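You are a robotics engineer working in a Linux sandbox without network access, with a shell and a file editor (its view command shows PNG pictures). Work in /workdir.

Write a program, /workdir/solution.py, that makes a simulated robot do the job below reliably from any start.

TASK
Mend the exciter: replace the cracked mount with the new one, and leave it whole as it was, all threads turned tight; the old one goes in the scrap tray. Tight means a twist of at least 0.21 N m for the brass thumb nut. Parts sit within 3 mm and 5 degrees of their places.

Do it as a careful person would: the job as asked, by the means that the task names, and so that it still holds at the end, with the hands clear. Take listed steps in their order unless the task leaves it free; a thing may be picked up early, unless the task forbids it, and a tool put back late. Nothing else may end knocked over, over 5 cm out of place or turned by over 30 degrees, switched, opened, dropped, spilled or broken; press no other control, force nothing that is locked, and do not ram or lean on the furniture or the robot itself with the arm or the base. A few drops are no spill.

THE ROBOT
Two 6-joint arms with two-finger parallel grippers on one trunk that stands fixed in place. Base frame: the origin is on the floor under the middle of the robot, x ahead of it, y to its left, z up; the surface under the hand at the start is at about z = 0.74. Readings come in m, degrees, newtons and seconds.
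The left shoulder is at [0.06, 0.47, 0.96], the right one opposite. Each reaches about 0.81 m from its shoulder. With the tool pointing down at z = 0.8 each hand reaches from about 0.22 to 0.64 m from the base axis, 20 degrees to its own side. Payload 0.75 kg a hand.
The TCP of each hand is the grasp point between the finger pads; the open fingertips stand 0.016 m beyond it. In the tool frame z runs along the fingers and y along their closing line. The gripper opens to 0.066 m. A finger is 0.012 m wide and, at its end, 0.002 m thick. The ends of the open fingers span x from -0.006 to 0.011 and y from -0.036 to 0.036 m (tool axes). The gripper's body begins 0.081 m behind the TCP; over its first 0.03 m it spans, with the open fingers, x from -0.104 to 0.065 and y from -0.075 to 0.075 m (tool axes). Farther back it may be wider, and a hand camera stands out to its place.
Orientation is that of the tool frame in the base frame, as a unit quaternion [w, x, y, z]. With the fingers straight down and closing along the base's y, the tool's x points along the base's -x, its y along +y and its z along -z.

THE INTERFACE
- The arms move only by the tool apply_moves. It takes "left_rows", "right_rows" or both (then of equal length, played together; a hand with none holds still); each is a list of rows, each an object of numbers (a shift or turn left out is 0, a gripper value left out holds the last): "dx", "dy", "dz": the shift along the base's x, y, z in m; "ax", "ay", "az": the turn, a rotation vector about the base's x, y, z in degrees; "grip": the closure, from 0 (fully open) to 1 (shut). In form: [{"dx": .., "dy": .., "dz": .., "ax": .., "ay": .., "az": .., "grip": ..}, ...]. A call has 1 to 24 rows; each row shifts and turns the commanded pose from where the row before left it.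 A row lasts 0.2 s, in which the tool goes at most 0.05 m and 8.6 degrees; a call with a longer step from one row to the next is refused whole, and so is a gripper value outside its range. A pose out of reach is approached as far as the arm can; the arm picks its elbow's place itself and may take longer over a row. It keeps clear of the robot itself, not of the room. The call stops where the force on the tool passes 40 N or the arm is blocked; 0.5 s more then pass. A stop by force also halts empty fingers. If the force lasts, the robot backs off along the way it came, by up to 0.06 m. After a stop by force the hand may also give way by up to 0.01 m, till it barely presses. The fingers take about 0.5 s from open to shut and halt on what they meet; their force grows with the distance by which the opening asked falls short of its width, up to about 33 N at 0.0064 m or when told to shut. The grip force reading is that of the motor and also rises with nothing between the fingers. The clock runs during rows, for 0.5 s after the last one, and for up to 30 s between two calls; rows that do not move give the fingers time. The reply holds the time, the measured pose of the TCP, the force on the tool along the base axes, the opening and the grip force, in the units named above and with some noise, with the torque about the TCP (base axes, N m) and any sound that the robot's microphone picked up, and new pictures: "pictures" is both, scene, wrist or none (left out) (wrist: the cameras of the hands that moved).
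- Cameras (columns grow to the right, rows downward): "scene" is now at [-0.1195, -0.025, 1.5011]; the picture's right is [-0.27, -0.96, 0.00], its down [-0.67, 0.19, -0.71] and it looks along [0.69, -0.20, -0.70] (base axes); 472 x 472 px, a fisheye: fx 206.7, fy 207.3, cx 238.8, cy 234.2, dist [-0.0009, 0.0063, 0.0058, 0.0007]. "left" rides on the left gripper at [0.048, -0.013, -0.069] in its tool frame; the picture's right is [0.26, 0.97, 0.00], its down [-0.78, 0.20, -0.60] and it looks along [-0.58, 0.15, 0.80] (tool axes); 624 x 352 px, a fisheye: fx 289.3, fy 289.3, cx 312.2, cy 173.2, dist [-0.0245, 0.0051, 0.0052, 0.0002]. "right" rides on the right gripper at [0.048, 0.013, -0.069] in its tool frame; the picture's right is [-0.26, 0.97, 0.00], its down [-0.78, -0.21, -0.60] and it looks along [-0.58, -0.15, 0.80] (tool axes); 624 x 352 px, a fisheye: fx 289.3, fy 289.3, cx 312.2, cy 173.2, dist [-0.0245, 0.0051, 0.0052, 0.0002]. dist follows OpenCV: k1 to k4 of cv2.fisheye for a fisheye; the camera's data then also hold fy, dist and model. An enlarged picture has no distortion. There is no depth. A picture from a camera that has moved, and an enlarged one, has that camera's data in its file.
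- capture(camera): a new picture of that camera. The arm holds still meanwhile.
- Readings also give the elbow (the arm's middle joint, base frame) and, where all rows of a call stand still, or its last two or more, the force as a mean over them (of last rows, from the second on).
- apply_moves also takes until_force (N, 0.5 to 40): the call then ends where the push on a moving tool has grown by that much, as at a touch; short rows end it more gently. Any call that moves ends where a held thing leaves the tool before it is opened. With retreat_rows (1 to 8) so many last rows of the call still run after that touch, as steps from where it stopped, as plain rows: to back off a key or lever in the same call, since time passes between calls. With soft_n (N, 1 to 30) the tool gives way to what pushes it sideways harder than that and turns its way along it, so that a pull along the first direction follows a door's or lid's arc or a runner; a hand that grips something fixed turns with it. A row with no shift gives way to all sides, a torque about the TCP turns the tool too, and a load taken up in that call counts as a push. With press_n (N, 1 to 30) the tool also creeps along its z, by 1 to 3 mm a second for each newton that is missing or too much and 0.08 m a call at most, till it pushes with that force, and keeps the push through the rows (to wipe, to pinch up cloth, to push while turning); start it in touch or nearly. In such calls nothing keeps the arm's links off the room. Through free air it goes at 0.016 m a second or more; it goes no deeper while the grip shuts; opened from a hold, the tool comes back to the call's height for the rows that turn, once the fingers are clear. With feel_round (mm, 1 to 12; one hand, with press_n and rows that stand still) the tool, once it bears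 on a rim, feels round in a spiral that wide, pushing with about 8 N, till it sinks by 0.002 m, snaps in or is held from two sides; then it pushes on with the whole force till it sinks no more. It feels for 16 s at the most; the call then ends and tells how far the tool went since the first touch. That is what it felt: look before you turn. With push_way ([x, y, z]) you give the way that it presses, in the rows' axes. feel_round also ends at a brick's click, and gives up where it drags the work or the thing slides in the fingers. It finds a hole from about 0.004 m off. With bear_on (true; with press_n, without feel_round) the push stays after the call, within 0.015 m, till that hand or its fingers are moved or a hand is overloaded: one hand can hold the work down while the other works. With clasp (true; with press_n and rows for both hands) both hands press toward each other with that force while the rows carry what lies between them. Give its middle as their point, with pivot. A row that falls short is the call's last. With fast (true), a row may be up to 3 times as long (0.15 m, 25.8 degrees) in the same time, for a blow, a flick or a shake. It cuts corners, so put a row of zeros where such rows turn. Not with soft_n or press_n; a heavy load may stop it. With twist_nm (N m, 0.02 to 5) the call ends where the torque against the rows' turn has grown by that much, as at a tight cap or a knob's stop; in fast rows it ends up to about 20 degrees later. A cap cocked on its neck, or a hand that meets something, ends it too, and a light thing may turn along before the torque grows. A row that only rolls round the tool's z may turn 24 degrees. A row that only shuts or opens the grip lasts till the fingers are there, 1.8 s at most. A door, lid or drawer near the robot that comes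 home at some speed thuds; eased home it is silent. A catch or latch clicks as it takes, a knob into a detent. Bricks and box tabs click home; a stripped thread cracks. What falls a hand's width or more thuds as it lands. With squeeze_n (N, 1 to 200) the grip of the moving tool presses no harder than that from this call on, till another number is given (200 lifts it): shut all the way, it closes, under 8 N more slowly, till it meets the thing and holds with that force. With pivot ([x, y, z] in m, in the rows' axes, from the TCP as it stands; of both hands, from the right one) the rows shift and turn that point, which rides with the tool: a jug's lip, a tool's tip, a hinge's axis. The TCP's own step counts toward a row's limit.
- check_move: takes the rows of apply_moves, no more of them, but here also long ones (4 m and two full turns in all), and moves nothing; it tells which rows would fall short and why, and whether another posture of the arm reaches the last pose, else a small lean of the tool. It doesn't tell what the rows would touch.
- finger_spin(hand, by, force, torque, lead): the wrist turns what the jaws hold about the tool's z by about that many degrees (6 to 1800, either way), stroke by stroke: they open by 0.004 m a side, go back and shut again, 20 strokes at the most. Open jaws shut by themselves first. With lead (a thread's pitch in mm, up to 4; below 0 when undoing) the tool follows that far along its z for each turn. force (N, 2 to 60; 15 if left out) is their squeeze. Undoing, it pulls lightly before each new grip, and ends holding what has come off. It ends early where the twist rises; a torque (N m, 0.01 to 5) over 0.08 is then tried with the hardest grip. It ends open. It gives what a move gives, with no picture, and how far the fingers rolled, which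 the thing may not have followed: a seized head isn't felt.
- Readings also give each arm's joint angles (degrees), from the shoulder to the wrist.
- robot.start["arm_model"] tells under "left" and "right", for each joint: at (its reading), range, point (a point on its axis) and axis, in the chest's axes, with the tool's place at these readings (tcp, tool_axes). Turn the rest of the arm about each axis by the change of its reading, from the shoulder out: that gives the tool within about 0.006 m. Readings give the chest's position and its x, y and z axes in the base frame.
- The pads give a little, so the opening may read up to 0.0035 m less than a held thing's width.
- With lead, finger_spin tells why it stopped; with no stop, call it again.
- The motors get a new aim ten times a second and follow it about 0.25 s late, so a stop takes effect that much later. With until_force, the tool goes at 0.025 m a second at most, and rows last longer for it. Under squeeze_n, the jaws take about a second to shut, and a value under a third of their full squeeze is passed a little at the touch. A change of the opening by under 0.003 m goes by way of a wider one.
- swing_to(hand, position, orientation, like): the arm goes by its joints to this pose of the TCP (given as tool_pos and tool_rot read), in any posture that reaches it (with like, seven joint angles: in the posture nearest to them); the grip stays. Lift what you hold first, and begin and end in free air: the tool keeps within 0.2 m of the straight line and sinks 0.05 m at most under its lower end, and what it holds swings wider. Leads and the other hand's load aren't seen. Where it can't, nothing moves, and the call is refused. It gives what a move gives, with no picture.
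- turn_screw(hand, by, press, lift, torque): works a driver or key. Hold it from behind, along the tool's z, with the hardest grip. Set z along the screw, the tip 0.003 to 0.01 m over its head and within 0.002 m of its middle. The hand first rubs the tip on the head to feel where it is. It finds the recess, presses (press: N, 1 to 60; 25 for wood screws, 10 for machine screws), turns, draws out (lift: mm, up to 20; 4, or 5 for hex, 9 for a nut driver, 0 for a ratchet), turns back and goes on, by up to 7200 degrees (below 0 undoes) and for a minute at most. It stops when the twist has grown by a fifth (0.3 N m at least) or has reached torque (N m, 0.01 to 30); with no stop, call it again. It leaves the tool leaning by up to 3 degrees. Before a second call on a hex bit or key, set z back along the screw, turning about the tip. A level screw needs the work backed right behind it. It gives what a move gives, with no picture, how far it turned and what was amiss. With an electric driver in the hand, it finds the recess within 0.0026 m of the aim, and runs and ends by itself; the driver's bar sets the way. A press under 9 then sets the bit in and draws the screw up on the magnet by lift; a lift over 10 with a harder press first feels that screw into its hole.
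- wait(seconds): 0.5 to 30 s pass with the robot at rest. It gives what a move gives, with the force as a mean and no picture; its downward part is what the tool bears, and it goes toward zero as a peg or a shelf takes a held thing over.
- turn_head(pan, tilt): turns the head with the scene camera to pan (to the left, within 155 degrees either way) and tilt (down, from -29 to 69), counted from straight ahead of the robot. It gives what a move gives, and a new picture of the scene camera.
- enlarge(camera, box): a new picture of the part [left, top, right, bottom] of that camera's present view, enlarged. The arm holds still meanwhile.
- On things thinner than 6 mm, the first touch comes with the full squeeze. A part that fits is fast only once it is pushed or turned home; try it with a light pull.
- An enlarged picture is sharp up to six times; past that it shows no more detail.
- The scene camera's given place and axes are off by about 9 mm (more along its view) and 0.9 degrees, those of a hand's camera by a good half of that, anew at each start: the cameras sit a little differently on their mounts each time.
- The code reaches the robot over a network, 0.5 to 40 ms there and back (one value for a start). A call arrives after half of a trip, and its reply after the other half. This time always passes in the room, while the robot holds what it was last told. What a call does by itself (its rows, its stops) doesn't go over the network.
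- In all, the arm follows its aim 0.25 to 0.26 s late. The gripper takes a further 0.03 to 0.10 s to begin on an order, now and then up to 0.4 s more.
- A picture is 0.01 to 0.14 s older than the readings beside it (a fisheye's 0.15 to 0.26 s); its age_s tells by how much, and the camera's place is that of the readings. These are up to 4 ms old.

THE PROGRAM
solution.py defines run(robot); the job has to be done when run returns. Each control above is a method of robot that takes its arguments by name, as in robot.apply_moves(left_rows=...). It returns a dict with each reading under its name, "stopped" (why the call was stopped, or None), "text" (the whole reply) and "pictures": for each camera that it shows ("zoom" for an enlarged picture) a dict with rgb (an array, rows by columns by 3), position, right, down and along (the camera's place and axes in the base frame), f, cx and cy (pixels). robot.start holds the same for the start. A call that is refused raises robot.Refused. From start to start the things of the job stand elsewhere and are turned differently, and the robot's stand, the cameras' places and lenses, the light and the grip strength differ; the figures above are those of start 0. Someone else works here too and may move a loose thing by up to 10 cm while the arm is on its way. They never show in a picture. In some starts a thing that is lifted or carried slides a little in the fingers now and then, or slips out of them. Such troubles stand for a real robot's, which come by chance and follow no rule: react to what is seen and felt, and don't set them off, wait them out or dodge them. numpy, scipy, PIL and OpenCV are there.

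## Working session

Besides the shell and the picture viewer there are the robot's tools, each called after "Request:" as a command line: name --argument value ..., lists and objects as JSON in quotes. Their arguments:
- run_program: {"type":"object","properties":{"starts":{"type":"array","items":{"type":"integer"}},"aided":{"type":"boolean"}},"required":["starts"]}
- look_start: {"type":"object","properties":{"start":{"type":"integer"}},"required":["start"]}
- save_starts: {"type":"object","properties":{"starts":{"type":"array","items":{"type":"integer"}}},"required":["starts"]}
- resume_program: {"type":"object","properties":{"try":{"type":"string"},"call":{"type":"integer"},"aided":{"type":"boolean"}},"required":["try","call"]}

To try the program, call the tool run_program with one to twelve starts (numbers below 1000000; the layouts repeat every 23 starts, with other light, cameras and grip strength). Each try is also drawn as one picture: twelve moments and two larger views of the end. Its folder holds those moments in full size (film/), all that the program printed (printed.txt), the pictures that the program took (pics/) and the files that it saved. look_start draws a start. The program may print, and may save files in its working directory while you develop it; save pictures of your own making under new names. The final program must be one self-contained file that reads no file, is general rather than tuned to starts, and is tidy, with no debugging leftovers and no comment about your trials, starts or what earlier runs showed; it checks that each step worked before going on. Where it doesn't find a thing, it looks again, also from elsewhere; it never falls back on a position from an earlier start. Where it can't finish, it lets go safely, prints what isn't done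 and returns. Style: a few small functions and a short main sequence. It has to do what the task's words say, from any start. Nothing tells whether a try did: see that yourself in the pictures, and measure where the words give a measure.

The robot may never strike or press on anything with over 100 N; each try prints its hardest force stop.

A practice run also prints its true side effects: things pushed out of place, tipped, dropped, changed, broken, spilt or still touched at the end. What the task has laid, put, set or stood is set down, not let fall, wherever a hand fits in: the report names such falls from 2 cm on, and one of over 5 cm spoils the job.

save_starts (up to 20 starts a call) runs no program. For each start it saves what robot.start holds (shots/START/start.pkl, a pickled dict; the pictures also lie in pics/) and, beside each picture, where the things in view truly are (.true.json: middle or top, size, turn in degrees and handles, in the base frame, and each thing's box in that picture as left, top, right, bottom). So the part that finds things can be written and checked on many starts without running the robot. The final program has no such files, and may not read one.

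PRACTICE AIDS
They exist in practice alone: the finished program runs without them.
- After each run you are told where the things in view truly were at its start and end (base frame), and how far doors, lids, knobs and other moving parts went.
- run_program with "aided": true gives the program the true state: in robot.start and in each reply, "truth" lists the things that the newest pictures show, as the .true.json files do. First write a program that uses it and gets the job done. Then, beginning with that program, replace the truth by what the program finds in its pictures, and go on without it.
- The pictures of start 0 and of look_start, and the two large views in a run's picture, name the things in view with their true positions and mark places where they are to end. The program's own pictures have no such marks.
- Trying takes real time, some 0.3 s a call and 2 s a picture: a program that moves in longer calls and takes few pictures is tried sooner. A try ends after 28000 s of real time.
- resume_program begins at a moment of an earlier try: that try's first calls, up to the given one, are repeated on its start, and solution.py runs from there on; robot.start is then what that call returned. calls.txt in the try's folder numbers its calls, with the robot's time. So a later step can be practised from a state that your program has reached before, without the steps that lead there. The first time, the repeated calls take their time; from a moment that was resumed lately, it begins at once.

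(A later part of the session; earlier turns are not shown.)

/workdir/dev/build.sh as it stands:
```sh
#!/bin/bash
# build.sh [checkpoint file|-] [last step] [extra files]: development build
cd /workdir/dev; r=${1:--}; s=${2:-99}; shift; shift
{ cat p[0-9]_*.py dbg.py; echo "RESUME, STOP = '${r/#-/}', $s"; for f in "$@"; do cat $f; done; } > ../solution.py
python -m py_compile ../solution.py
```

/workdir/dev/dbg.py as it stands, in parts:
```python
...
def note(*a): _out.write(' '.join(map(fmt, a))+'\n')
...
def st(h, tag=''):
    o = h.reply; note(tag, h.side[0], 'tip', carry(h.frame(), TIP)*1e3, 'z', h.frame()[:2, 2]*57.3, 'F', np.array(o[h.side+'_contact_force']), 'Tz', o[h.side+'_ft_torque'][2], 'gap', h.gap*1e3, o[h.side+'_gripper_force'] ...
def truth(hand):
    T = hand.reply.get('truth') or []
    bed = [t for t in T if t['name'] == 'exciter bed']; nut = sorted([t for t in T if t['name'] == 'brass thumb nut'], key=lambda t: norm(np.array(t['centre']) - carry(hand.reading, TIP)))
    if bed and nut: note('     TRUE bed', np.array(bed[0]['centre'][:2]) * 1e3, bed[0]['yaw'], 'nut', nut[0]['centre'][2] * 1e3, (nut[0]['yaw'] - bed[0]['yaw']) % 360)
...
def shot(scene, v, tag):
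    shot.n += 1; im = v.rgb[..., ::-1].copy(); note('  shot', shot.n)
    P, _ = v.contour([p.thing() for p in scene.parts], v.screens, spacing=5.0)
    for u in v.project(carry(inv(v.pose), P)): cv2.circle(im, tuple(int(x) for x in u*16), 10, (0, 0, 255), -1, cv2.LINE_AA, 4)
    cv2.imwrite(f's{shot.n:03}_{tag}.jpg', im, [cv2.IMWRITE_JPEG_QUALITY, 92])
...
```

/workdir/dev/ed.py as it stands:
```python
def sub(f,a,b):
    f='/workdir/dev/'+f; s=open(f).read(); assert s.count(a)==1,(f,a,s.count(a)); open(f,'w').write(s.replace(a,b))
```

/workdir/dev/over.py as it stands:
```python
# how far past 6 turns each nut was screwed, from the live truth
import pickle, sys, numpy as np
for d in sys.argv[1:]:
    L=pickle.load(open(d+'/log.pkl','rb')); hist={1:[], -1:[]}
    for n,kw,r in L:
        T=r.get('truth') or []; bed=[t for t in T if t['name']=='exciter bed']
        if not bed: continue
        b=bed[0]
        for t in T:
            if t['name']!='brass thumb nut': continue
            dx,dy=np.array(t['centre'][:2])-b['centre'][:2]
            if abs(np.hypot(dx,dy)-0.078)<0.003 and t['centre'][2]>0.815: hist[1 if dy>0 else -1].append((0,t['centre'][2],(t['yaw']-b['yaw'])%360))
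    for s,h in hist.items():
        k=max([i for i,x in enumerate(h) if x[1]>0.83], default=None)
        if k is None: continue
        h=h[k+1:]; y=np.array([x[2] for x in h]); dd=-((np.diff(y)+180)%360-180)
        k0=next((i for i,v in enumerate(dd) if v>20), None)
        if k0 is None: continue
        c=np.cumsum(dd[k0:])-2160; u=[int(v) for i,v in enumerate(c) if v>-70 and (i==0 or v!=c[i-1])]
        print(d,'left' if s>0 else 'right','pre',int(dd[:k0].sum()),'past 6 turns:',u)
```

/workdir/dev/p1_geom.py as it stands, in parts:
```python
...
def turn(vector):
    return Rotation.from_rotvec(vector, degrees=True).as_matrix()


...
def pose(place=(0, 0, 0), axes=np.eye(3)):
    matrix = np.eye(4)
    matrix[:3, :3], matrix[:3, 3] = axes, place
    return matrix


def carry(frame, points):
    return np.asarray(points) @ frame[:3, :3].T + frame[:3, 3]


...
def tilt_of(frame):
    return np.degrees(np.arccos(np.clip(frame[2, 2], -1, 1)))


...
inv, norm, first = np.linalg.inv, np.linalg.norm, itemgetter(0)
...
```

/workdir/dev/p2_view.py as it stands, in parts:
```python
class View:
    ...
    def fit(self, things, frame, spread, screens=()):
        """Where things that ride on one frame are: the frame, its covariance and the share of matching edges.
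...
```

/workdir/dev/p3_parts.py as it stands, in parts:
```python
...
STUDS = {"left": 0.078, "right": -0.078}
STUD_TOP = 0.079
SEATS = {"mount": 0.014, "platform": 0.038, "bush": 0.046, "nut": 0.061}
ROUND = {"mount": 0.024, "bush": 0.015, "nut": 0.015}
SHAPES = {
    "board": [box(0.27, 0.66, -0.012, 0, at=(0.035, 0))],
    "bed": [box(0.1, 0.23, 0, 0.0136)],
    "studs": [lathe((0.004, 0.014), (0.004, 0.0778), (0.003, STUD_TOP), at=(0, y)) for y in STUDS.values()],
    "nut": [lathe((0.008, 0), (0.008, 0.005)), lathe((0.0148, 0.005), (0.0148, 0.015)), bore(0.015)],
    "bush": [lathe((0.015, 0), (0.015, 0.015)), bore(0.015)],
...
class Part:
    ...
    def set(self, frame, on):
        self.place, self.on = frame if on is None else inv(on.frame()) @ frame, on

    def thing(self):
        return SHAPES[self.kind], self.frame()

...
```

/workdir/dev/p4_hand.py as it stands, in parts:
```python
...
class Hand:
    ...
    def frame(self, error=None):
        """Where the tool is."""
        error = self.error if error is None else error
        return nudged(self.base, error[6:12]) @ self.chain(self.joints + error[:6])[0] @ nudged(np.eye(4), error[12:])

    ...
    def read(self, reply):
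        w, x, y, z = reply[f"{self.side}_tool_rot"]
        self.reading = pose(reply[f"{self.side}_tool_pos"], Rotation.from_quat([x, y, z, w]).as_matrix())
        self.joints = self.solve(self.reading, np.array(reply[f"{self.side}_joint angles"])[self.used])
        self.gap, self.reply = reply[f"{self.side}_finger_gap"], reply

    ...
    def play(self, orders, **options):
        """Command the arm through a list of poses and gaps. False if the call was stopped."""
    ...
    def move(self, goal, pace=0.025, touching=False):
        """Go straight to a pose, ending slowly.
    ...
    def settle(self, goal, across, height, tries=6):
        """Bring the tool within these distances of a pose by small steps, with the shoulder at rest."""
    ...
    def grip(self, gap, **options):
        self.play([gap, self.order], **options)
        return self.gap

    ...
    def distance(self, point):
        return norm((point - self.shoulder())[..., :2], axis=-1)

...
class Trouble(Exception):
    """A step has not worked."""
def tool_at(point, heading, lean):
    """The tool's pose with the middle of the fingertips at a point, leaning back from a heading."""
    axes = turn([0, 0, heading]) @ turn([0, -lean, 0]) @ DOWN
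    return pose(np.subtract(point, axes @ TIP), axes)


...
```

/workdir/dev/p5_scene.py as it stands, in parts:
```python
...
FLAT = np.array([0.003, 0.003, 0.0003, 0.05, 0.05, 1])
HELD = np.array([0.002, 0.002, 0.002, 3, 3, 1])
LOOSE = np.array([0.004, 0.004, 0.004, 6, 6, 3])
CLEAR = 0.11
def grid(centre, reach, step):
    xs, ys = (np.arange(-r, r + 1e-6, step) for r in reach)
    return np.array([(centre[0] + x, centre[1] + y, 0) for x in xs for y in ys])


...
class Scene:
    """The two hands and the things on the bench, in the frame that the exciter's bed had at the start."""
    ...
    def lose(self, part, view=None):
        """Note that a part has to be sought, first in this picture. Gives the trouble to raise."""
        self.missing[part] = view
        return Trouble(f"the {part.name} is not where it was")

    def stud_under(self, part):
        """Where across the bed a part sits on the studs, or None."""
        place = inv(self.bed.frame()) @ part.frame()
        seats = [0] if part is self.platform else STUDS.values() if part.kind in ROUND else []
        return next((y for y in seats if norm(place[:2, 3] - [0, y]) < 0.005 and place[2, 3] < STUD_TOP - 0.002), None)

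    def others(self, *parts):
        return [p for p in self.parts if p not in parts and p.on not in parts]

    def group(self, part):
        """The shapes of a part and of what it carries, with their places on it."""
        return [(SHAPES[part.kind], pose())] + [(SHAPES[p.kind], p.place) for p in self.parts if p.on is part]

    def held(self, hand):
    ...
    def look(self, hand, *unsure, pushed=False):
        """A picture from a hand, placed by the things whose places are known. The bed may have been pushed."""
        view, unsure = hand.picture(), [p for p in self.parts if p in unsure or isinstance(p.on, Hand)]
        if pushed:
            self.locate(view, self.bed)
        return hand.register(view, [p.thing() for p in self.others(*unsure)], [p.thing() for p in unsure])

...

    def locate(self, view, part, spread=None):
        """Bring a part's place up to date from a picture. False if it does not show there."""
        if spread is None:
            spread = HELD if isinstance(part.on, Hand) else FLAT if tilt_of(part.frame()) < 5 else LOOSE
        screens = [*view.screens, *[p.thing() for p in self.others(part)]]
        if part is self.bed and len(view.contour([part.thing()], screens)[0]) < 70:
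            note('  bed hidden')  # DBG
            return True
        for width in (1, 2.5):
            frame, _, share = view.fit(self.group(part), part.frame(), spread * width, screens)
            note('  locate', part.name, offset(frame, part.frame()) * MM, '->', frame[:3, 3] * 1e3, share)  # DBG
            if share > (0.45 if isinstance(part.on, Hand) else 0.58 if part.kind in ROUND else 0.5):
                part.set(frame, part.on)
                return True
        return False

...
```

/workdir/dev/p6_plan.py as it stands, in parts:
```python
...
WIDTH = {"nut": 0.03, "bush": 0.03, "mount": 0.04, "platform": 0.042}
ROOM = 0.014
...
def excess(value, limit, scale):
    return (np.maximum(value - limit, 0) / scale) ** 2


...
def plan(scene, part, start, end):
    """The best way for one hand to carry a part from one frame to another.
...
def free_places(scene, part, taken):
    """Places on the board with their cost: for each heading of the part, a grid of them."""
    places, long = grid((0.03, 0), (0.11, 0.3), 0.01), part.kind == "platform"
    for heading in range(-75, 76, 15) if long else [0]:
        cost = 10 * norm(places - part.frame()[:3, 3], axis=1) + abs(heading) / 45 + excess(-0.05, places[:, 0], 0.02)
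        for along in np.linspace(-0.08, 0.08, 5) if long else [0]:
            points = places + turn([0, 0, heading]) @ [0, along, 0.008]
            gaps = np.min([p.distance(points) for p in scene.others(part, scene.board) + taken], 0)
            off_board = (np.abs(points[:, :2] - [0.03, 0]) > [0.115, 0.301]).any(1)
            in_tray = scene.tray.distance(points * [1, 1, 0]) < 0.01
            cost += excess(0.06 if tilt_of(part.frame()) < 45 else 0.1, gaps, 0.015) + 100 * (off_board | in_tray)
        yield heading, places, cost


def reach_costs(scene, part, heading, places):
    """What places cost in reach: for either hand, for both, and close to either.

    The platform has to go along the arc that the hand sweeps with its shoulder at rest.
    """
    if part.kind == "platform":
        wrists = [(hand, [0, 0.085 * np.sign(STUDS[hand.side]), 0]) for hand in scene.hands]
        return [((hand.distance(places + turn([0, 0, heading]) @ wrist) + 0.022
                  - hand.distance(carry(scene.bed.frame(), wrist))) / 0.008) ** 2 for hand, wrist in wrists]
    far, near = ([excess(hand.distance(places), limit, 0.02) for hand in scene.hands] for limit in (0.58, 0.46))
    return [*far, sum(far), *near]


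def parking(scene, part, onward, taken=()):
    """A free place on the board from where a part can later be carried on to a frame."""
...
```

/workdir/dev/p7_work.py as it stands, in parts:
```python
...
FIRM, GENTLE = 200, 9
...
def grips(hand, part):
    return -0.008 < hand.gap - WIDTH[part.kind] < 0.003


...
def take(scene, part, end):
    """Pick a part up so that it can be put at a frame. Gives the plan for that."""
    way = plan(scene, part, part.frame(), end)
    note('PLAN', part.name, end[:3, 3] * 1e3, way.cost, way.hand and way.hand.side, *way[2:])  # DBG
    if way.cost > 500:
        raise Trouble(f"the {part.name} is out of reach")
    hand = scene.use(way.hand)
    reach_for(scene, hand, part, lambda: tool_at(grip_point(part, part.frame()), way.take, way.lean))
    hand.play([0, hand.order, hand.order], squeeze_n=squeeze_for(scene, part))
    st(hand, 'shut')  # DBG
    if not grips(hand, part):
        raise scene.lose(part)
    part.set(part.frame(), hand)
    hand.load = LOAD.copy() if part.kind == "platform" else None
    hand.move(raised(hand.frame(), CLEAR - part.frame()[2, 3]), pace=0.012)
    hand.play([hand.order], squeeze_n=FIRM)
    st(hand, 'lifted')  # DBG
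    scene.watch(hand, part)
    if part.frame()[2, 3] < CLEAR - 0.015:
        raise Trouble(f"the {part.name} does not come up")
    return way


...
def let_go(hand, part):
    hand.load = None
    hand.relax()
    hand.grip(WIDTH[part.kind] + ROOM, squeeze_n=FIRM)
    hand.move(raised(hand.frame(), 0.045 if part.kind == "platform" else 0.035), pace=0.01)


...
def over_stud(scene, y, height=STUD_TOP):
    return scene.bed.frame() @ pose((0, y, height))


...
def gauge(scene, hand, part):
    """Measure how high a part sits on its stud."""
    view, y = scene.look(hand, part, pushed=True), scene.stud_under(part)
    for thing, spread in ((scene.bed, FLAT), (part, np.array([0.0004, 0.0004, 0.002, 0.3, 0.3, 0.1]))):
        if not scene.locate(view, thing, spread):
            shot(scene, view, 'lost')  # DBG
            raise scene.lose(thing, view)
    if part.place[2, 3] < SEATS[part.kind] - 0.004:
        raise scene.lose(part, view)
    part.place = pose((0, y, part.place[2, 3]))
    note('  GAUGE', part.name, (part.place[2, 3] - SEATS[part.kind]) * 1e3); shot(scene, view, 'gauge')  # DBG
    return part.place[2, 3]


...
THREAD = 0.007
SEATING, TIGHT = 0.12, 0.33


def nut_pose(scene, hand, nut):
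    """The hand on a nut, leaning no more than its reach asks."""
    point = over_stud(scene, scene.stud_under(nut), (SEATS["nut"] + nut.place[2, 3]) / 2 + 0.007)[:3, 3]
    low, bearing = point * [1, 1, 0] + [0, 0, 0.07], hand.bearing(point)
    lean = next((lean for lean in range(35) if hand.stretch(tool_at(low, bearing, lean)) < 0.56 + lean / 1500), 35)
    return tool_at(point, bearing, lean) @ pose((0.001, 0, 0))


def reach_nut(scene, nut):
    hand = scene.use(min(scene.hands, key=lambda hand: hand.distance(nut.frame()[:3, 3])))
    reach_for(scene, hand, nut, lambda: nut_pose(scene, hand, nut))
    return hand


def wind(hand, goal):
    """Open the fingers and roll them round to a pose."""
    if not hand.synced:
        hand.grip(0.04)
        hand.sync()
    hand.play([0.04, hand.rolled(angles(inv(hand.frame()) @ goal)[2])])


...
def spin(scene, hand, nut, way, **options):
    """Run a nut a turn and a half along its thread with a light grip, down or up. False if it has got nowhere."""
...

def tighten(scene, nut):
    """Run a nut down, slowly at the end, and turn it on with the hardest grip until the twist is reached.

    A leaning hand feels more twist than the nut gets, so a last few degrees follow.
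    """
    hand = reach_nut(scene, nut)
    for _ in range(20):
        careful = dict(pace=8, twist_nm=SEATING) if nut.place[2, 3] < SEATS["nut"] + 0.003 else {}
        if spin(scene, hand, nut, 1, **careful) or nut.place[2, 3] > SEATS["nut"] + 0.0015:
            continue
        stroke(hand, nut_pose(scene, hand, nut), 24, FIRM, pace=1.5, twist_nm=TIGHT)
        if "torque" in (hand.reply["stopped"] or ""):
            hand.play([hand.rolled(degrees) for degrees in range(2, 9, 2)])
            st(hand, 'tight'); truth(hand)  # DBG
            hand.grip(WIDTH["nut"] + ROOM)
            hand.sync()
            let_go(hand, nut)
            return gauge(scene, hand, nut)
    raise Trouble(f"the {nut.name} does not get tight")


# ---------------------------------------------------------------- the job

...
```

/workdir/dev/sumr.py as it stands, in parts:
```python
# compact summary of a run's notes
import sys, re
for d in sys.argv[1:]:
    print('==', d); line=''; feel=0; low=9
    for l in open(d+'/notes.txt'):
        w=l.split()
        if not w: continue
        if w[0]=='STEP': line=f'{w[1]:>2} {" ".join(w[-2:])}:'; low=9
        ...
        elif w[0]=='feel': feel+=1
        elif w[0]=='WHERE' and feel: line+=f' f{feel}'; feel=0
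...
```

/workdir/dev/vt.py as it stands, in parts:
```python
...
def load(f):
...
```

```bash
cd /workdir/dev; python - <<'E'
from ed import sub
sub('p5_scene.py','''    def group(self, part):
        """The shapes of a part and of what it carries, with their places on it."""
        return [(SHAPES[part.kind], pose())] + [(SHAPES[p.kind], p.place) for p in self.parts if p.on is part]
''','''    def group(self, part, *unsure):
        """The shapes of a part and of what it carries, with their places on it."""
        riders = [(SHAPES[p.kind], p.place) for p in self.parts if p.on is part and p not in unsure]
        return [(SHAPES[part.kind], pose()), *riders]
''')
sub('p5_scene.py','''            self.locate(view, self.bed)
        return hand''','''            self.locate(view, self.bed, FLAT, *unsure)
        return hand''')
sub('p5_scene.py','''    def locate(self, view, part, spread=None):''','''    def locate(self, view, part, spread=None, *unsure):''')
sub('p5_scene.py','''        screens = [*view.screens, *[p.thing() for p in self.others(part)]]
''','''        screens = [*view.screens, *[p.thing() for p in [*self.others(part), *unsure]]]
''')
sub('p5_scene.py','''view.fit(self.group(part), part.frame(), spread * width, screens)''','''view.fit(self.group(part, *unsure), part.frame(), spread * width, screens)''')
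sub('p5_scene.py','''            if share > (0.45 if isinstance(part.on, Hand) else 0.58 if part.kind in ROUND else 0.5):''',
'''            if share > (0.58 if part.kind in ROUND and not isinstance(part.on, Hand) else 0.45):''')
sub('p7_work.py','''    for thing, spread in ((scene.bed, FLAT), (part, np.array([0.0004, 0.0004, 0.002, 0.3, 0.3, 0.1]))):
        if not scene.locate(view, thing, spread):
            shot(scene, view, 'lost')  # DBG
            raise scene.lose(thing, view)
    if part.place[2, 3] < SEATS[part.kind] - 0.004:
        raise scene.lose(part, view)
''','''    scene.locate(view, scene.bed, FLAT, part)
    if not scene.locate(view, part, UPRIGHT) or part.place[2, 3] < SEATS[part.kind] - 0.004:
        shot(scene, view, 'lost')  # DBG
        raise scene.lose(part, view)
''')
sub('p5_scene.py','''LOOSE = np''','''UPRIGHT = np.array([0.0004, 0.0004, 0.002, 0.3, 0.3, 0.1])
LOOSE = np''')
sub('p7_work.py','''part.frame()[2, 3] < CLEAR - 0.015:''','''part.frame()[2, 3] < STUD_TOP + 0.004:''')
sub('p6_plan.py','''abs(heading) / 45 + excess(-0.05, places[:, 0], 0.02)''','''abs(heading) / 45 + excess(-0.03, places[:, 0], 0.015)''')
sub('p6_plan.py','''        yield heading, places, cost

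''','''        yield heading, places, cost
    if part.kind == "mount" and tilt_of(part.frame()) < 8 and scene.stud_under(scene.platform) is None:
        places = carry(scene.bed.frame(), grid((-0.01, 0), (0.01, 0.02), 0.01) + [0, 0, SEATS["mount"]])
        yield 0, places, np.ones(len(places))

''')
sub('p6_plan.py','''    """Places on the board with their cost: for each heading of the part, a grid of them."""''','''    """Grids of places with their cost: on the board, away from its front edge, and for a mount on the bare bed."""''')
sub('p6_plan.py','''    far, near = ([excess(hand.distance(places), limit, 0.02) for hand in scene.hands] for limit in (0.58, 0.46))
    return [*far, sum(far), *near]''','''    distances = np.array([hand.distance(places) for hand in scene.hands])
    return [*excess(distances, 0.58, 0.02), excess(distances, 0.62, 0.02).sum(0), *excess(distances, 0.46, 0.02)]''')
sub('p7_work.py','''def nut_pose(scene, hand, nut):''','''def nut_pose(scene, hand, nut, swing=0):''')
sub('p7_work.py','''tool_at(point, bearing, lean) @ pose((0.001''','''tool_at(point, bearing + swing, lean) @ pose((0.001''')
sub('p7_work.py','''SEATING, TIGHT = 0.12, 0.33''','''SEATING, TIGHT, AMPLE = 0.12, 0.27, 0.36''')
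s=open('p7_work.py').read()
a=s.index('def tighten('); b=s.index('# ---------------------------------------------------------------- the job')
s=s[:a]+'''def nip(scene, hand, nut):
    """Turn a nut a little with the hardest grip, the hand swinging round the stud. Gives the twist that is felt."""
    start = nut_pose(scene, hand, nut, 9)
    wind(hand, start)
    hand.move(start)
    hand.settle(start, 0.0012, 0.002)
    hand.play([0, hand.order, hand.order], squeeze_n=FIRM)
    st(hand, '  gripped'); truth(hand)  # DBG
    hand.move(nut_pose(scene, hand, nut, -9), pace=0.008, touching=True)
    twist = -hand.reading[:3, 2] @ hand.reply[f"{hand.side}_ft_torque"] * grips(hand, nut)
    note('NIP', twist, np.array(hand.reply[f"{hand.side}_ft_torque"]) * 100); st(hand, '  nipped'); truth(hand)  # DBG
    hand.grip(WIDTH["nut"] + ROOM)
    return twist


def tighten(scene, nut):
    """Run a nut down, slowly at the end, and nip it up until the twist is reached."""
    hand = reach_nut(scene, nut)
    for _ in range(20):
        careful = dict(pace=8, twist_nm=SEATING) if nut.place[2, 3] < SEATS["nut"] + 0.003 else {}
        if spin(scene, hand, nut, 1, **careful) or nut.place[2, 3] > SEATS["nut"] + 0.0015:
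            continue
        twists = [nip(scene, hand, nut)]
        while SEATING < twists[-1] < AMPLE and len(twists) < 3:
            twists.append(nip(scene, hand, nut))
        if twists[-1] > TIGHT:
            let_go(hand, nut)
            return gauge(scene, hand, nut)
    raise Trouble(f"the {nut.name} does not get tight")


'''+s[b:]
open('p7_work.py','w').write(s)
E
head -30 vt.py | cut -c1-200; python - <<'E'
import json
for s in range(20):
    try:
        T=json.load(open(f'/workdir/shots/{s}/pics/000_scene.true.json'))
    except Exception as e:
        import glob; print(s,glob.glob(f'/workdir/shots/{s}/*'),glob.glob(f'/workdir/shots/{s}/*/*')); break
    print(T if s==0 else '')
    break
E
```

```text
# offline helpers
import json, glob, pickle, time, os
for f in ('p1_geom.py','p2_view.py','p3_parts.py'): exec(open('/workdir/dev/'+f).read())
np.set_printoptions(precision=4, suppress=True, linewidth=170)
def load(f):
    p=json.load(open(f[:-4]+'.json')); p['rgb']=cv2.imread(f)[...,::-1].copy(); return p
def draw(v, things, screens=(), k=2, col=(0,0,255), im=None):
    if im is None: im=cv2.resize(v.rgb[...,::-1],None,fx=k,fy=k,interpolation=cv2.INTER_CUBIC)
    P,_=v.contour(things,screens,spacing=2.0)
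    for u in v.project(carry(inv(v.pose),P)): cv2.circle(im,tuple(int(x) for x in ((u+.5)*k-.5)*16),12,col,-1,cv2.LINE_AA,4)
    return im
def grid(ims,cols,f='/workdir/dev/m.png',w=None):
    if w: ims=[cv2.resize(i,(w,int(i.shape[0]*w/i.shape[1])),interpolation=cv2.INTER_AREA) for i in ims]
    H=max(i.shape[0] for i in ims);W=max(i.shape[1] for i in ims)
    out=np.zeros((H*-(-len(ims)//cols),W*cols,3),np.uint8)
    for n,i in enumerate(ims): out[n//cols*H:n//cols*H+i.shape[0],n%cols*W:n%cols*W+i.shape[1]]=i
    cv2.imwrite(f,out)
def q2R(q): return Rotation.from_quat([q[1],q[2],q[3],q[0]]).as_matrix()
def toolpose(o,h): return pose(o[h+'_tool_pos'], q2R(o[h+'_tool_rot']))
def piclog(run):
    """[(file, camera, last readings)] for pictures of a run"""
    log=pickle.load(open(run+'/log.pkl','rb')); files=sorted(f for f in glob.glob(run+'/pics/*.png') if not os.path.basename(f).startswith('000')); out=[]; last=None; i=0
    for name,kw,o in log:
        if 'left_tool_pos' in o: last=o
        for c in sorted(o['pictures']):
            out.append((files[i],kw.get('camera',c),last)); i+=1
    assert i==len(files)
    return out
from scipy.spatial import cKDTree
def refine(build, g, sg, items, iters=3, reach=2, verbose=True, refit=True):
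{'time_s': 0.0, 'things': [{'name': 'exciter bed', 'centre': [0.495, -0.085, 0.791], 'size': [0.23, 0.1, 0.079], 'yaw': -90.0, 'tilt': 0, 'foot_top_z': [0.752, 0.831], 'box': [185, 240, 238, 270]}, {'name': 'motor platform', 'centre': [0.495, -0.085, 0.817], 'size': [0.2, 0.052, 0.055], 'yaw': -90.0, 'tilt': 0, 'foot_top_z': [0.79, 0.845], 'box': [188, 239, 234, 260]}, {'name': 'mount', 'centre': [0.381, 0.117, 0.759], 'size': [0.04, 0.04, 0.024], 'yaw': -5.0, 'tilt': 24, 'foot_top_z': [0.739, 0.779], 'box': [164, 278, 175, 289]}, {'name': 'top bush', 'centre': [0.495, -0.007, 0.805], 'size': [0.03, 0.03, 0.015], 'yaw': -90.0, 'tilt': 0, 'foot_top_z': [0.798, 0.813]}, {'name': 'mount', 'centre': [0.495, -0.163, 0.778], 'size': [0.04, 0.04, 0.024], 'yaw': -90.0, 'tilt': 0, 'foot_top_z': [0.766, 0.79]}, {'name': 'top bush', 'centre': [0.495, -0.163, 0.805], 'size': [0.03, 0.03, 0.015], 'yaw': -90.0, 'tilt': 0, 'foot_top_z': [0.798, 0.813]}, {'name': 'brass thumb nut', 'centre': [0.495, -0.007, 0.82], 'size': [0.03, 0.03, 0.015], 'yaw': -90.0, 'tilt': 0, 'foot_top_z': [0.813, 0.828]}, {'name': 'brass thumb nut', 'centre': [0.495, -0.163, 0.82], 'size': [0.03, 0.03, 0.015], 'yaw': -90.0, 'tilt': 0, 'foot_top_z': [0.813, 0.828]}, {'name': 'cracked mount', 'centre': [0.495, -0.007, 0.778], 'size': [0.04, 0.04, 0.024], 'yaw': -90.0, 'tilt': 0, 'foot_top_z': [0.766, 0.79]}, {'name': 'scrap tray', 'top': [0.47, -0.33, 0.756], 'size': [0.106, 0.086], 'yaw': -90.0}, {'name': 'scrap tray', 'centre': [0.47, -0.33, 0.767], 'size': [0.12, 0.1, 0.03], 'yaw': -90.0, 'tilt': 0, 'foot_top_z': [0.752, 0.782], 'box': [248, 235, 279, 258]}, {'name': 'exciter repair board', 'centre': [0.53, -0.085, 0.746], 'size': [0.66, 0.27, 0.012], 'yaw': -90.0, 'tilt': 0, 'foot_top_z': [0.74, 0.752], 'box':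 [141, 220, 285, 291]}]}
```

```bash
cd /workdir/dev; cat > t16.py <<'E'
# offline dry run of the planner over the known layouts
import json, pickle, sys, glob
for f in sorted(glob.glob('p[0-9]_*.py')): exec(open(f).read())
def note(*a): pass
class R: pass
def world(s):
    r=R(); r.start=pickle.load(open(f'/workdir/shots/{s}/start.pkl','rb'))
    T=json.load(open(f'/workdir/shots/{s}/pics/000_scene.true.json'))['things']
    bed=[t for t in T if t['name']=='exciter bed'][0]
    W=pose([*bed['centre'][:2],0.752],turn([0,0,bed['yaw']+90]))
    sc=Scene(r)
    for h in sc.hands: h.base=inv(W)
    m=max([t for t in T if t['name']=='mount'],key=lambda t:norm(np.subtract(t['centre'],bed['centre'])))
    sc.spare.set(pose(carry(inv(W),m['centre'])*[1,1,0]),None); sc.tray.set(pose((-.025,-.245,0)),None); sc.parts+=[sc.spare,sc.tray]
    return sc,bed
def d(p): return '%d,%d%s'%(*(p.place[:2,3]*1e3).round(), '^' if p.place[2,3]>.01 else '')
def c(sc,p,end): w=plan(sc,p,p.frame(),end); return '%d%s%d'%(w.cost,w.hand.side[0],w.lean) if w.hand else 'X'
for s in map(int,sys.argv[1:]):
    sc,bed=world(s); line=f'{s:2} {bed["centre"][:2]} {bed["yaw"]:.0f}'
    st=list(zip(STUDS.values(),sc.nuts,sc.bushes))
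    for y,n,b in st[::-1]:
        for p in (n,b):
            kept=[parking(sc,sc.platform,over_stud(sc,0))]; pl=parking(sc,p,over_stud(sc,y),kept); line+=f' |{d(pl)} {c(sc,p,pl.place)}'; p.set(pl.place,None)
    p=sc.platform; pl=parking(sc,p,over_stud(sc,0)); line+=f' |P {d(pl)} {c(sc,p,pl.place)}'; p.set(pl.place,None); line+='/'+c(sc,p,over_stud(sc,0))
    for p,end in ((sc.mounts[0],sc.tray.frame()@pose((0,0,.004))),(sc.spare,over_stud(sc,.078))):
        line+=' |M'
        if plan(sc,p,p.frame(),end).cost>=25:
            pl=parking(sc,p,end); line+=f' {d(pl)} {c(sc,p,pl.place)}'; p.set(pl.place,None)
        line+=' '+c(sc,p,end); p.set(end,None)
    print(line,flush=True)
E
(python t16.py 0 1 2 3 4 5 6 7 8 9 > t2.out 2>&1 &  python t16.py 10 11 12 13 14 15 16 17 18 19 > t3.out 2>&1; wait); cat t2.out t3.out
```

```text
 0 [0.495, -0.085] -90 |0,-150 8r15 |140,-300 9r10 |0,180 9l25 |50,240 13l25 |P 90,-220 3r20/6r15 |M 2r25 |M 2l25
 1 [0.494, 0.021] -92 |80,-200 6r15 |100,-270 9r15 |-20,180 6l15 |-30,260 9l10 |P 100,150 9l30/8l30 |M -20,20^ 0l20 3r30 |M 1l15
 2 [0.493, -0.011] -91 |0,-150 7r15 |50,-150 10r10 |0,180 6l15 |70,200 9l15 |P 110,-190 5r35/12r25 |M 8r35 |M 0l20
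 3 [0.495, 0.015] -90 |80,-210 6r15 |100,-280 9r15 |0,180 6l15 |-20,250 9l10 |P 100,180 5l35/12l30 |M -20,-10^ 0l20 2r25 |M 1l15
 4 [0.495, 0.015] -90 |80,-210 6r15 |100,-280 9r15 |0,180 6l15 |-30,250 9l10 |P 100,180 5l35/12l30 |M -20,20^ 1l20 3r30 |M 1l15
 5 [0.49, 0.025] -91 |80,-200 6r15 |100,-270 9r15 |0,180 6l15 |0,250 9l10 |P 100,190 4l30/11l25 |M -20,-20^ 0l20 3r20 |M 0l15
 6 [0.493, 0.014] -90 |80,-210 6r15 |100,-280 9r15 |0,180 6l15 |-20,250 9l10 |P 100,180 5l35/11l30 |M -20,-10^ 0l20 2r20 |M 1l15
 7 [0.493, -0.077] -90 |0,-150 8r10 |140,-300 9r10 |0,180 8l25 |50,230 12l25 |P 90,-220 4r25/4r15 |M 2r25 |M 1l25
 8 [0.492, 0.024] -90 |80,-210 6r15 |100,-280 9r15 |0,180 6l15 |20,230 10l10 |P 110,210 4l30/11l25 |M -20,-20^ 0l20 4r20 |M 0l15
 9 [0.499, -0.079] -92 |0,-150 8r10 |50,-150 10r15 |0,180 9l25 |40,240 13l25 |P 100,-220 3r25/5r15 |M 2r25 |M 3l25
10 [0.549, 0.152] -89 |-30,170 9l20 |90,280 12l20 |-10,300 6l15 |20,150 10l15 |P 80,180 5l15/4l25 |M -50,-150 3l25 7r30 |M 0l15
11 [0.495, 0.015] -90 |80,-210 6r15 |100,-280 9r15 |0,180 6l15 |10,240 9l10 |P 100,180 5l35/12l30 |M -20,20^ 1l20 3r30 |M 0l15
12 [0.553, 0.139] -91 |-30,170 9l25 |80,290 13l25 |-10,300 6l15 |20,150 10l15 |P 80,180 10l20/4l25 |M -50,-150 4l30 6r25 |M 0l15
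13 [0.495, 0.015] -90 |80,-210 6r15 |100,-280 9r15 |0,180 6l15 |-30,250 9l10 |P 100,180 5l35/12l30 |M -20,-10^ 0l20 2r25 |M 0l15
14 [0.49, -0.072] -91 |0,-150 8r10 |50,-150 10r15 |0,180 8l25 |50,230 12l25 |P 100,-220 3r25/5r15 |M 2r25 |M 2l25
15 [0.494, -0.011] -89 |0,-150 8r10 |140,-300 9r15 |0,180 6l15 |70,180 9l15 |P 100,-180 5r35/15r30 |M 8r35 |M 0l15
16 [0.491, 0.032] -92 |80,-210 6r15 |100,-280 9r15 |0,180 6l15 |-30,250 9l10 |P 100,220 5l30/10l25 |M -20,20^ 0l20 4r30 |M 1l15
17 [0.495, 0.023] -89 |80,-230 6r15 |100,-300 9r15 |0,180 6l15 |20,300 9l10 |P 100,170 4l30/11l25 |M -20,20^ 1l15 3r30 |M 0l15
18 [0.492, 0.024] -90 |80,-210 6r15 |100,-280 9r15 |0,180 6l15 |-20,250 9l10 |P 100,180 4l30/11l25 |M -20,-20^ 0l20 4r20 |M 1l15
19 [0.495, 0.015] -90 |80,-210 6r15 |100,-280 9r15 |0,180 6l15 |-30,250 9l10 |P 100,180 5l35/12l30 |M -20,20^ 1l20 3r30 |M 1l15
```

```bash
cd /workdir/dev; ./build.sh
```

```text
(no output)
```

Request:
run_program --starts '[13,10]' --aided true

```text
start 13: the program ran to its end; ended at 906 s after 358 calls; force stops 0; side effects: none; picture: runs/035_start13/film.png
truly, at the start (base frame, m): exciter bed middle [0.495, 0.015, 0.791], turned -90.0 degrees; motor platform middle [0.495, 0.015, 0.817], turned -90.0 degrees; mount middle [0.379, 0.13, 0.758], turned -179.0 degrees; top bush middle [0.495, 0.093, 0.805], turned -90.0 degrees; mount middle [0.495, -0.063, 0.778], turned -90.0 degrees; top bush middle [0.495, -0.063, 0.805], turned -90.0 degrees; brass thumb nut middle [0.495, 0.093, 0.82], turned -90.0 degrees; brass thumb nut middle [0.495, -0.063, 0.82], turned -90.0 degrees; cracked mount middle [0.495, 0.093, 0.778], turned -90.0 degrees; scrap tray top [0.47, -0.23, 0.756], turned -90.0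 degrees; scrap tray middle [0.47, -0.23, 0.767], turned -90.0 degrees; exciter repair board middle [0.53, 0.015, 0.746], turned -90.0 degrees
truly, at the end (base frame, m): exciter bed middle [0.495, 0.015, 0.791], turned -90.0 degrees; motor platform middle [0.495, 0.015, 0.817], turned -90.0 degrees; mount middle [0.378, 0.13, 0.758], turned -179.0 degrees; top bush middle [0.495, 0.093, 0.805], turned -90.0 degrees; mount middle [0.495, -0.063, 0.778], turned -90.0 degrees; top bush middle [0.587, -0.273, 0.759], turned -112.0 degrees; brass thumb nut middle [0.486, 0.062, 0.805], turned -154.0 degrees; brass thumb nut middle [0.575, -0.202, 0.759], turned 98.0 degrees; cracked mount middle [0.495, 0.093, 0.778], turned -90.0 degrees; scrap tray top [0.47, -0.23, 0.756], turned -90.0 degrees; exciter repair board middle [0.53, 0.015, 0.746], turned -90.0 degrees; scrap tray middle [0.47, -0.23, 0.767], turned -90.0 degrees; exciter leaflet middle [0.803, -0.003, 0.873], turned -91.0 degrees
TROUBLE take_off the left hand was stopped in row 9 (left hand): the held thing left the tool; the commande
TROUBLE take_off the left nut is not where it was
TROUBLE take_off the left nut is not where it was
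TROUBLE take_off the left nut is not where it was
TROUBLE take_off the left nut is not where it was
TROUBLE take_off the left nut is not where it was
TROUBLE take_off the left nut is not where it was
TROUBLE take_off the left nut is not where it was
TROUBLE take_off the left nut is not where it was
TROUBLE take_off the left nut is not where it was
FAILED take off the left nut run
    note('STEP', k, words); attempt(scene, *step); dump(scene, k, None)
                            ~~~~~~~^^^^^^^^^^^^^^
  File "solution.py", line 1283, in attempt
    raise Trouble(trouble)
<run_path>.Trouble: the left nut is not where it was

start 10: the program ran to its end; ended at 1901 s after 926 calls; force stops 0; side effects: none; picture: runs/035_start10/film.png
truly, at the start (base frame, m): exciter bed middle [0.549, 0.152, 0.791], turned -89.0 degrees; motor platform middle [0.549, 0.152, 0.817], turned -89.0 degrees; mount middle [0.471, 0.412, 0.764], turned -39.0 degrees; mount middle [0.55, 0.074, 0.778], turned -89.0 degrees; top bush middle [0.55, 0.074, 0.805], turned -89.0 degrees; brass thumb nut middle [0.547, 0.23, 0.82], turned -89.0 degrees; scrap tray top [0.528, -0.093, 0.756], turned -89.0 degrees
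truly, at the end (base frame, m): exciter bed middle [0.552, 0.151, 0.791], turned -90.0 degrees; motor platform middle [0.553, 0.15, 0.817], turned -91.0 degrees; mount middle [0.554, 0.228, 0.778], turned -58.0 degrees; top bush middle [0.554, 0.228, 0.805], turned -92.0 degrees; mount middle [0.552, 0.073, 0.778], turned -90.0 degrees; top bush middle [0.552, 0.072, 0.805], turned -62.0 degrees; brass thumb nut middle [0.552, 0.073, 0.82], turned 178.0 degrees; cracked mount middle [0.531, -0.093, 0.768], turned -179.0 degrees; scrap tray top [0.531, -0.092, 0.756], turned -89.0 degrees
all done
```

```bash
cd /workdir/runs; python ../dev/sumr.py 035_start13 035_start10; python ../dev/over.py 035_start10; grep -A2 -B2 NIP 035_start10/notes.txt | grep -v '   mv' | cut -c1-200; grep -n -B12 -A40 -m1 TROUBLE 035_start13/notes.txt | grep -v '   mv' | cut -c1-220
```

```text
== 035_start13
 4 right nut: 1.5 3.1 4.9 6.2 7.7 7.7 @80,-220 P(5,r,15) [c125 L0.71]
 5 right bush: @90,-290 P(9,r,15) [c148 L0.74]
 6 left nut: 1.6 2.9 4.6 6.1 7.0 7.3 @-0,180 P(5,l,15) !slip! s @-10,180 P(12,l,10) !the left nut is not where it was! s @-30,210 P(22,l,44) !the left nut is not where it was! s @-10,180 P(12,l,10) !the left nut is not where it was! s @-10,180 P(12,l,10) !the left nut is not where it was! s @-10,180 P(12,l,10) !the left nut is not where it was! s @-10,180 P(12,l,10) !the left nut is not where it was! s @-10,180 P(12,l,10) !the left nut is not where it was! s @-10,180 P(12,l,10) !the left nut is not where it was! s @-10,180 P(12,l,10) !the left nut is not where it was!
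== 035_start10
 4 right nut: 1.2 2.8 4.1 5.8 7.1 7.1 @-30,170 P(7,l,25) [c155 L0.67]
 5 right bush: @90,280 P(13,l,25) [c177 L0.75]
 6 left nut: 1.5 3.2 4.8 6.4 7.6 7.7 @-10,300 P(5,l,15) [c282 L0.73]
 7 left bush: @20,150 P(10,l,15) [c304 L0.67]
 8 the platform: @80,180 P(9,l,15) [c325 L0.82]
 9 cracked mount: [c328 L9.00]
10 the tray: @-50,-150 P(3,l,25) P(10,r,30) [c378 L0.60]
11 new mount: P(0,l,15) f8 0.8 [c416 L0.70]
12 the platform: P(3,l,25) f2 0.8 [c447 L0.74]
13 left bush: P(6,l,15) f2 -0.4 [c476 L0.59]
14 left nut: P(5,l,15) f4 6.0 [c512 L0.71]
15 left nut: 5.5 3.9 2.4 0.8 -0.0 NIP0.40 -1.1 [c595 L0.70]
16 right bush: P(7,l,25) f2 -0.1 [c624 L0.68]
17 right nut: P(7,l,25) f13 6.3 [c665 L0.64]
18 right nut: 4.8 3.4 2.1 0.6 -0.7 -0.9 NIP0.04 -1.0 NIP-0.08 -1.0 NIP-0.04 -0.9 NIP0.08 -1.0 NIP0.09 -1.1 NIP0.09 -1.2 NIP0.08 -1.2 NIP0.02 -1.1 NIP0.19 NIP0.19 NIP0.22 -1.2 NIP0.22 NIP0.16 NIP0.27 -1.0 NIP0.27 NIP0.29 NIP0.32 -1.3 [c924 L0.68]
035_start10 left pre 0 past 6 turns: [-59, 7, 23]
035_start10 right pre 0 past 6 turns: [-55, -11, 10, 12, 13, 15, 14, 15, 16, 18, 19, 20, 21, 26, 27, 28, 29, 30, 31, 32]
     TRUE bed [553.0 151.0] -90.00 nut 820.00 287.00
NIP 0.40 [-12.0 -43.0 40.0]
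  nipped l tip [4.9 76.8 69.0] z [-0.0 -0.2] F [-12.6 5.7 -6.0] Tz 0.40 gap 28.20 33.10 q6 -4.6 t 1259.1 
     TRUE bed [553.0 151.0] -90.00 nut 820.00 271.00
--
     TRUE bed [552.0 151.0] -90.00 nut 820.00 290.00
NIP 0.04 [-43.0 -8.0 -4.0]
  nipped l tip [2.4 -78.6 68.0] z [12.2 -14.0] F [-15.6 11.6 0.4] Tz -0.04 gap 26.60 32.80 q6 -8.2 t 1623.5 
     TRUE bed [552.0 151.0] -90.00 nut 820.00 288.00
--
     TRUE bed [552.0 151.0] -90.00 nut 820.00 287.00
NIP -0.08 [21.0 27.0 -10.0]
  nipped l tip [2.9 -79.4 67.3] z [12.3 -13.8] F [6.4 -4.2 7.6] Tz -0.10 gap 27.50 33.40 q6 -8.2 t 1640.9 
     TRUE bed [552.0 151.0] -90.00 nut 820.00 285.00
--
     TRUE bed [552.0 151.0] -90.00 nut 820.00 285.00
NIP -0.04 [-13.0 -31.0 1.0]
  nipped l tip [2.7 -79.1 68.9] z [12.2 -13.9] F [-13.9 9.8 1.1] Tz 0.01 gap 28.00 32.80 q6 -8.4 t 1659.6 
     TRUE bed [552.0 151.0] -90.00 nut 820.00 284.00
--
     TRUE bed [552.0 151.0] -90.00 nut 820.00 284.00
NIP 0.08 [-23.0 -20.0 8.0]
  nipped l tip [2.5 -79.1 67.6] z [12.5 -13.7] F [-15.5 11.0 1.5] Tz 0.08 gap 27.90 32.60 q6 -7.3 t 1679.0 
     TRUE bed [552.0 151.0] -90.00 nut 820.00 282.00
--
     TRUE bed [552.0 151.0] -90.00 nut 820.00 282.00
NIP 0.09 [-8.0 0.0 8.0]
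  nipped l tip [2.7 -78.9 67.1] z [12.2 -13.6] F [-9.3 7.5 1.8] Tz 0.08 gap 28.20 33.50 q6 -7.8 t 1700.2 
     TRUE bed [552.0 151.0] -90.00 nut 820.00 281.00
--
     TRUE bed [552.0 151.0] -90.00 nut 820.00 281.00
NIP 0.09 [-4.0 -7.0 10.0]
  nipped l tip [2.4 -79.0 67.4] z [12.3 -13.7] F [-9.4 6.8 1.5] Tz 0.10 gap 28.00 33.10 q6 -7.6 t 1721.8 
     TRUE bed [552.0 151.0] -90.00 nut 820.00 281.00
--
     TRUE bed [552.0 151.0] -90.00 nut 820.00 281.00
NIP 0.08 [6.0 15.0 6.0]
  nipped l tip [2.4 -78.9 67.7] z [12.3 -13.9] F [-6.5 3.5 3.6] Tz 0.06 gap 28.40 32.90 q6 -7.6 t 1742.7 
     TRUE bed [552.0 151.0] -90.00 nut 820.00 280.00
--
     TRUE bed [552.0 151.0] -90.00 nut 820.00 280.00
NIP 0.02 [-1.0 -27.0 9.0]
  nipped l tip [2.9 -79.7 68.0] z [12.3 -14.2] F [-12.3 9.1 1.4] Tz 0.09 gap 28.30 32.80 q6 -8.1 t 1763.2 
     TRUE bed [552.0 151.0] -90.00 nut 820.00 279.00
--
     TRUE bed [552.0 151.0] -90.00 nut 820.00 274.00
NIP 0.19 [25.0 20.0 21.0]
  nipped l tip [3.2 -79.9 67.5] z [12.5 -14.2] F [0.6 -0.8 5.2] Tz 0.21 gap 28.70 33.00 q6 -7.7 t 1790.7 
     TRUE bed [552.0 151.0] -90.00 nut 820.00 273.00
--
     TRUE bed [552.0 151.0] -90.00 nut 820.00 273.00
NIP 0.19 [-1.0 -12.0 23.0]
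  nipped l tip [2.5 -79.4 65.9] z [12.3 -13.9] F [-8.3 6.8 1.7] Tz 0.23 gap 28.90 33.20 q6 -7.3 t 1799.8 
     TRUE bed [552.0 151.0] -90.00 nut 820.00 273.00
--
     TRUE bed [552.0 151.0] -90.00 nut 820.00 273.00
NIP 0.22 [15.0 1.0 27.0]
  nipped l tip [2.5 -79.7 67.6] z [12.2 -14.0] F [-7.1 4.5 2.5] Tz 0.27 gap 28.90 33.20 q6 -7.5 t 1808.8 
     TRUE bed [552.0 151.0] -90.00 nut 820.00 272.00
--
     TRUE bed [552.0 151.0] -90.00 nut 820.00 272.00
NIP 0.22 [10.0 2.0 25.0]
  nipped l tip [2.8 -79.6 66.7] z [12.4 -14.0] F [-9.7 6.4 2.9] Tz 0.25 gap 28.90 33.30 q6 -7.2 t 1827.8 
     TRUE bed [553.0 151.0] -90.00 nut 820.00 271.00
--
     TRUE bed [553.0 151.0] -90.00 nut 820.00 271.00
NIP 0.16 [25.0 30.0 15.0]
  nipped l tip [2.7 -79.4 67.5] z [12.3 -14.0] F [3.9 -3.3 7.3] Tz 0.15 gap 28.70 32.70 q6 -7.3 t 1836.8 
     TRUE bed [553.0 151.0] -90.00 nut 820.00 271.00
--
     TRUE bed [552.0 151.0] -90.00 nut 820.00 271.00
NIP 0.27 [-29.0 -15.0 25.0]
  nipped l tip [2.6 -79.5 66.8] z [12.1 -13.9] F [-13.4 9.5 0.6] Tz 0.25 gap 29.00 33.00 q6 -6.9 t 1847.2 
     TRUE bed [552.0 151.0] -90.00 nut 820.00 270.00
--
     TRUE bed [552.0 151.0] -90.00 nut 820.00 270.00
NIP 0.27 [27.0 19.0 30.0]
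  nipped l tip [2.4 -79.4 67.2] z [12.2 -14.0] F [1.7 -1.4 4.4] Tz 0.30 gap 28.80 32.90 q6 -7.3 t 1866.2 
     TRUE bed [552.0 151.0] -90.00 nut 820.00 269.00
--
     TRUE bed [552.0 151.0] -90.00 nut 820.00 269.00
NIP 0.29 [22.0 31.0 28.0]
  nipped l tip [2.1 -79.4 65.7] z [12.0 -13.9] F [0.1 -0.2 5.2] Tz 0.28 gap 28.90 33.10 q6 -7.2 t 1875.1 
     TRUE bed [552.0 151.0] -90.00 nut 820.00 269.00
--
     TRUE bed [552.0 151.0] -90.00 nut 820.00 269.00
NIP 0.32 [-19.0 -17.0 34.0]
  nipped l tip [3.3 -80.3 67.5] z [12.7 -14.0] F [-14.3 9.6 1.3] Tz 0.34 gap 29.00 33.00 q6 -6.4 t 1886.2 
     TRUE bed [552.0 151.0] -90.00 nut 820.00 268.00
401-  locate bed [0.0 -0.0 0.1 0.0 0.0 0.2] -> [-0.6 0.0 0.4] 0.73
402-  shot 30
404-look left [-0.3 -0.1 0.1 -0.1 0.2 0.1] 0.80
405-  locate bed [0.0 -0.0 -0.1 0.0 -0.0 -0.0] -> [-0.5 -0.0 0.3] 0.76
406-  shot 31
407-   settle 0 [1.2 -0.3 -16.1 -0.3 -0.3 -0.1]
409-   settle 0 [0.6 0.2 -0.7 1.3 1.3 0.3]
410-at l tip [-0.8 77.5 74.3] z [12.6 -10.8] F [7.7 -6.4 0.4] Tz 0.00 gap 43.70 0.00 q6 -2.8 t 566.6 
411-shut l tip [-0.9 78.3 71.4] z [12.9 -10.7] F [5.6 -4.2 0.2] Tz -0.01 gap 29.50 9.50 q6 -2.6 t 568.8 
412-STOPPED stopped in row 9 (left hand): the held thing left the tool; the commanded pose is now the measured one
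413:TROUBLE take_off the left hand was stopped in row 9 (left hand): the held thing left the tool; the commanded pose is now the measured one
417-  seek left nut 0.33 0.57 [-5.2 46.5 52.0] 24.53
418-  seek left nut 0.34 0.47 [-14.2 52.8 49.0] 23.62
419-  seek left nut 0.36 0.50 [-20.0 46.9 46.7] 21.54
420-  seek left nut 0.36 0.71 [-14.3 46.1 46.0] 0.00
421-  seek left nut 0.42 0.69 [-9.9 46.4 61.0] 180.00
422-  shot 32
423-SPOT platform 18.48 [100.0 190.0] 15.00
424-SPOT left nut 19.30 [-10.0 180.0] 0.00
425-PLAN left nut [-10.0 180.0 0.0] 12.71 left 10 -88.46 -31.83
428-look left [0.5 0.6 -0.4 0.3 -0.1 0.1] 0.83
429-  locate left nut [3.9 1.6 -0.0 -0.0 0.0 -0.0] -> [-10.4 47.7 46.0] 0.52
430-  locate left nut [4.0 1.6 -0.2 -0.0 0.0 0.0] -> [-10.3 47.7 45.8] 0.54
431-  shot 33
432-TROUBLE take_off the left nut is not where it was
434-  seek left nut 0.29 0.45 [-11.4 41.4 59.7] 88.91
435-  seek left nut 0.31 0.47 [-15.5 48.9 49.0] 26.55
436-  seek left nut 0.34 0.51 [-10.1 52.0 45.9] 22.59
437-  seek left nut 0.39 0.52 [-10.1 47.7 46.0] 0.00
438-  seek left nut 0.40 0.54 [-9.5 46.5 61.0] 180.00
439-  shot 34
442-  seek left nut 0.34 0.42 [-14.3 51.0 48.4] 23.45
443-  seek left nut 0.34 0.67 [-10.3 45.9 46.7] 26.91
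444-  seek left nut 0.36 0.52 [-19.8 46.2 46.5] 20.25
445-  seek left nut 0.39 0.79 [-14.0 46.0 46.0] 0.00
446-  seek left nut 0.41 0.80 [-9.9 46.5 61.0] 180.00
447-  shot 35
448-SPOT platform 18.48 [100.0 190.0] 15.00
449-SPOT left nut 29.78 [-30.0 210.0] 0.00
450-PLAN left nut [-30.0 210.0 0.0] 22.71 left 44.00 -103.13 30.02
452-look left [0.3 0.2 -0.0 -0.1 0.4 0.2] 0.73
453-  locate left nut [-0.6 -0.7 0.4 3.7 -0.4 0.0] -> [-10.5 45.7 61.4] 0.52
```

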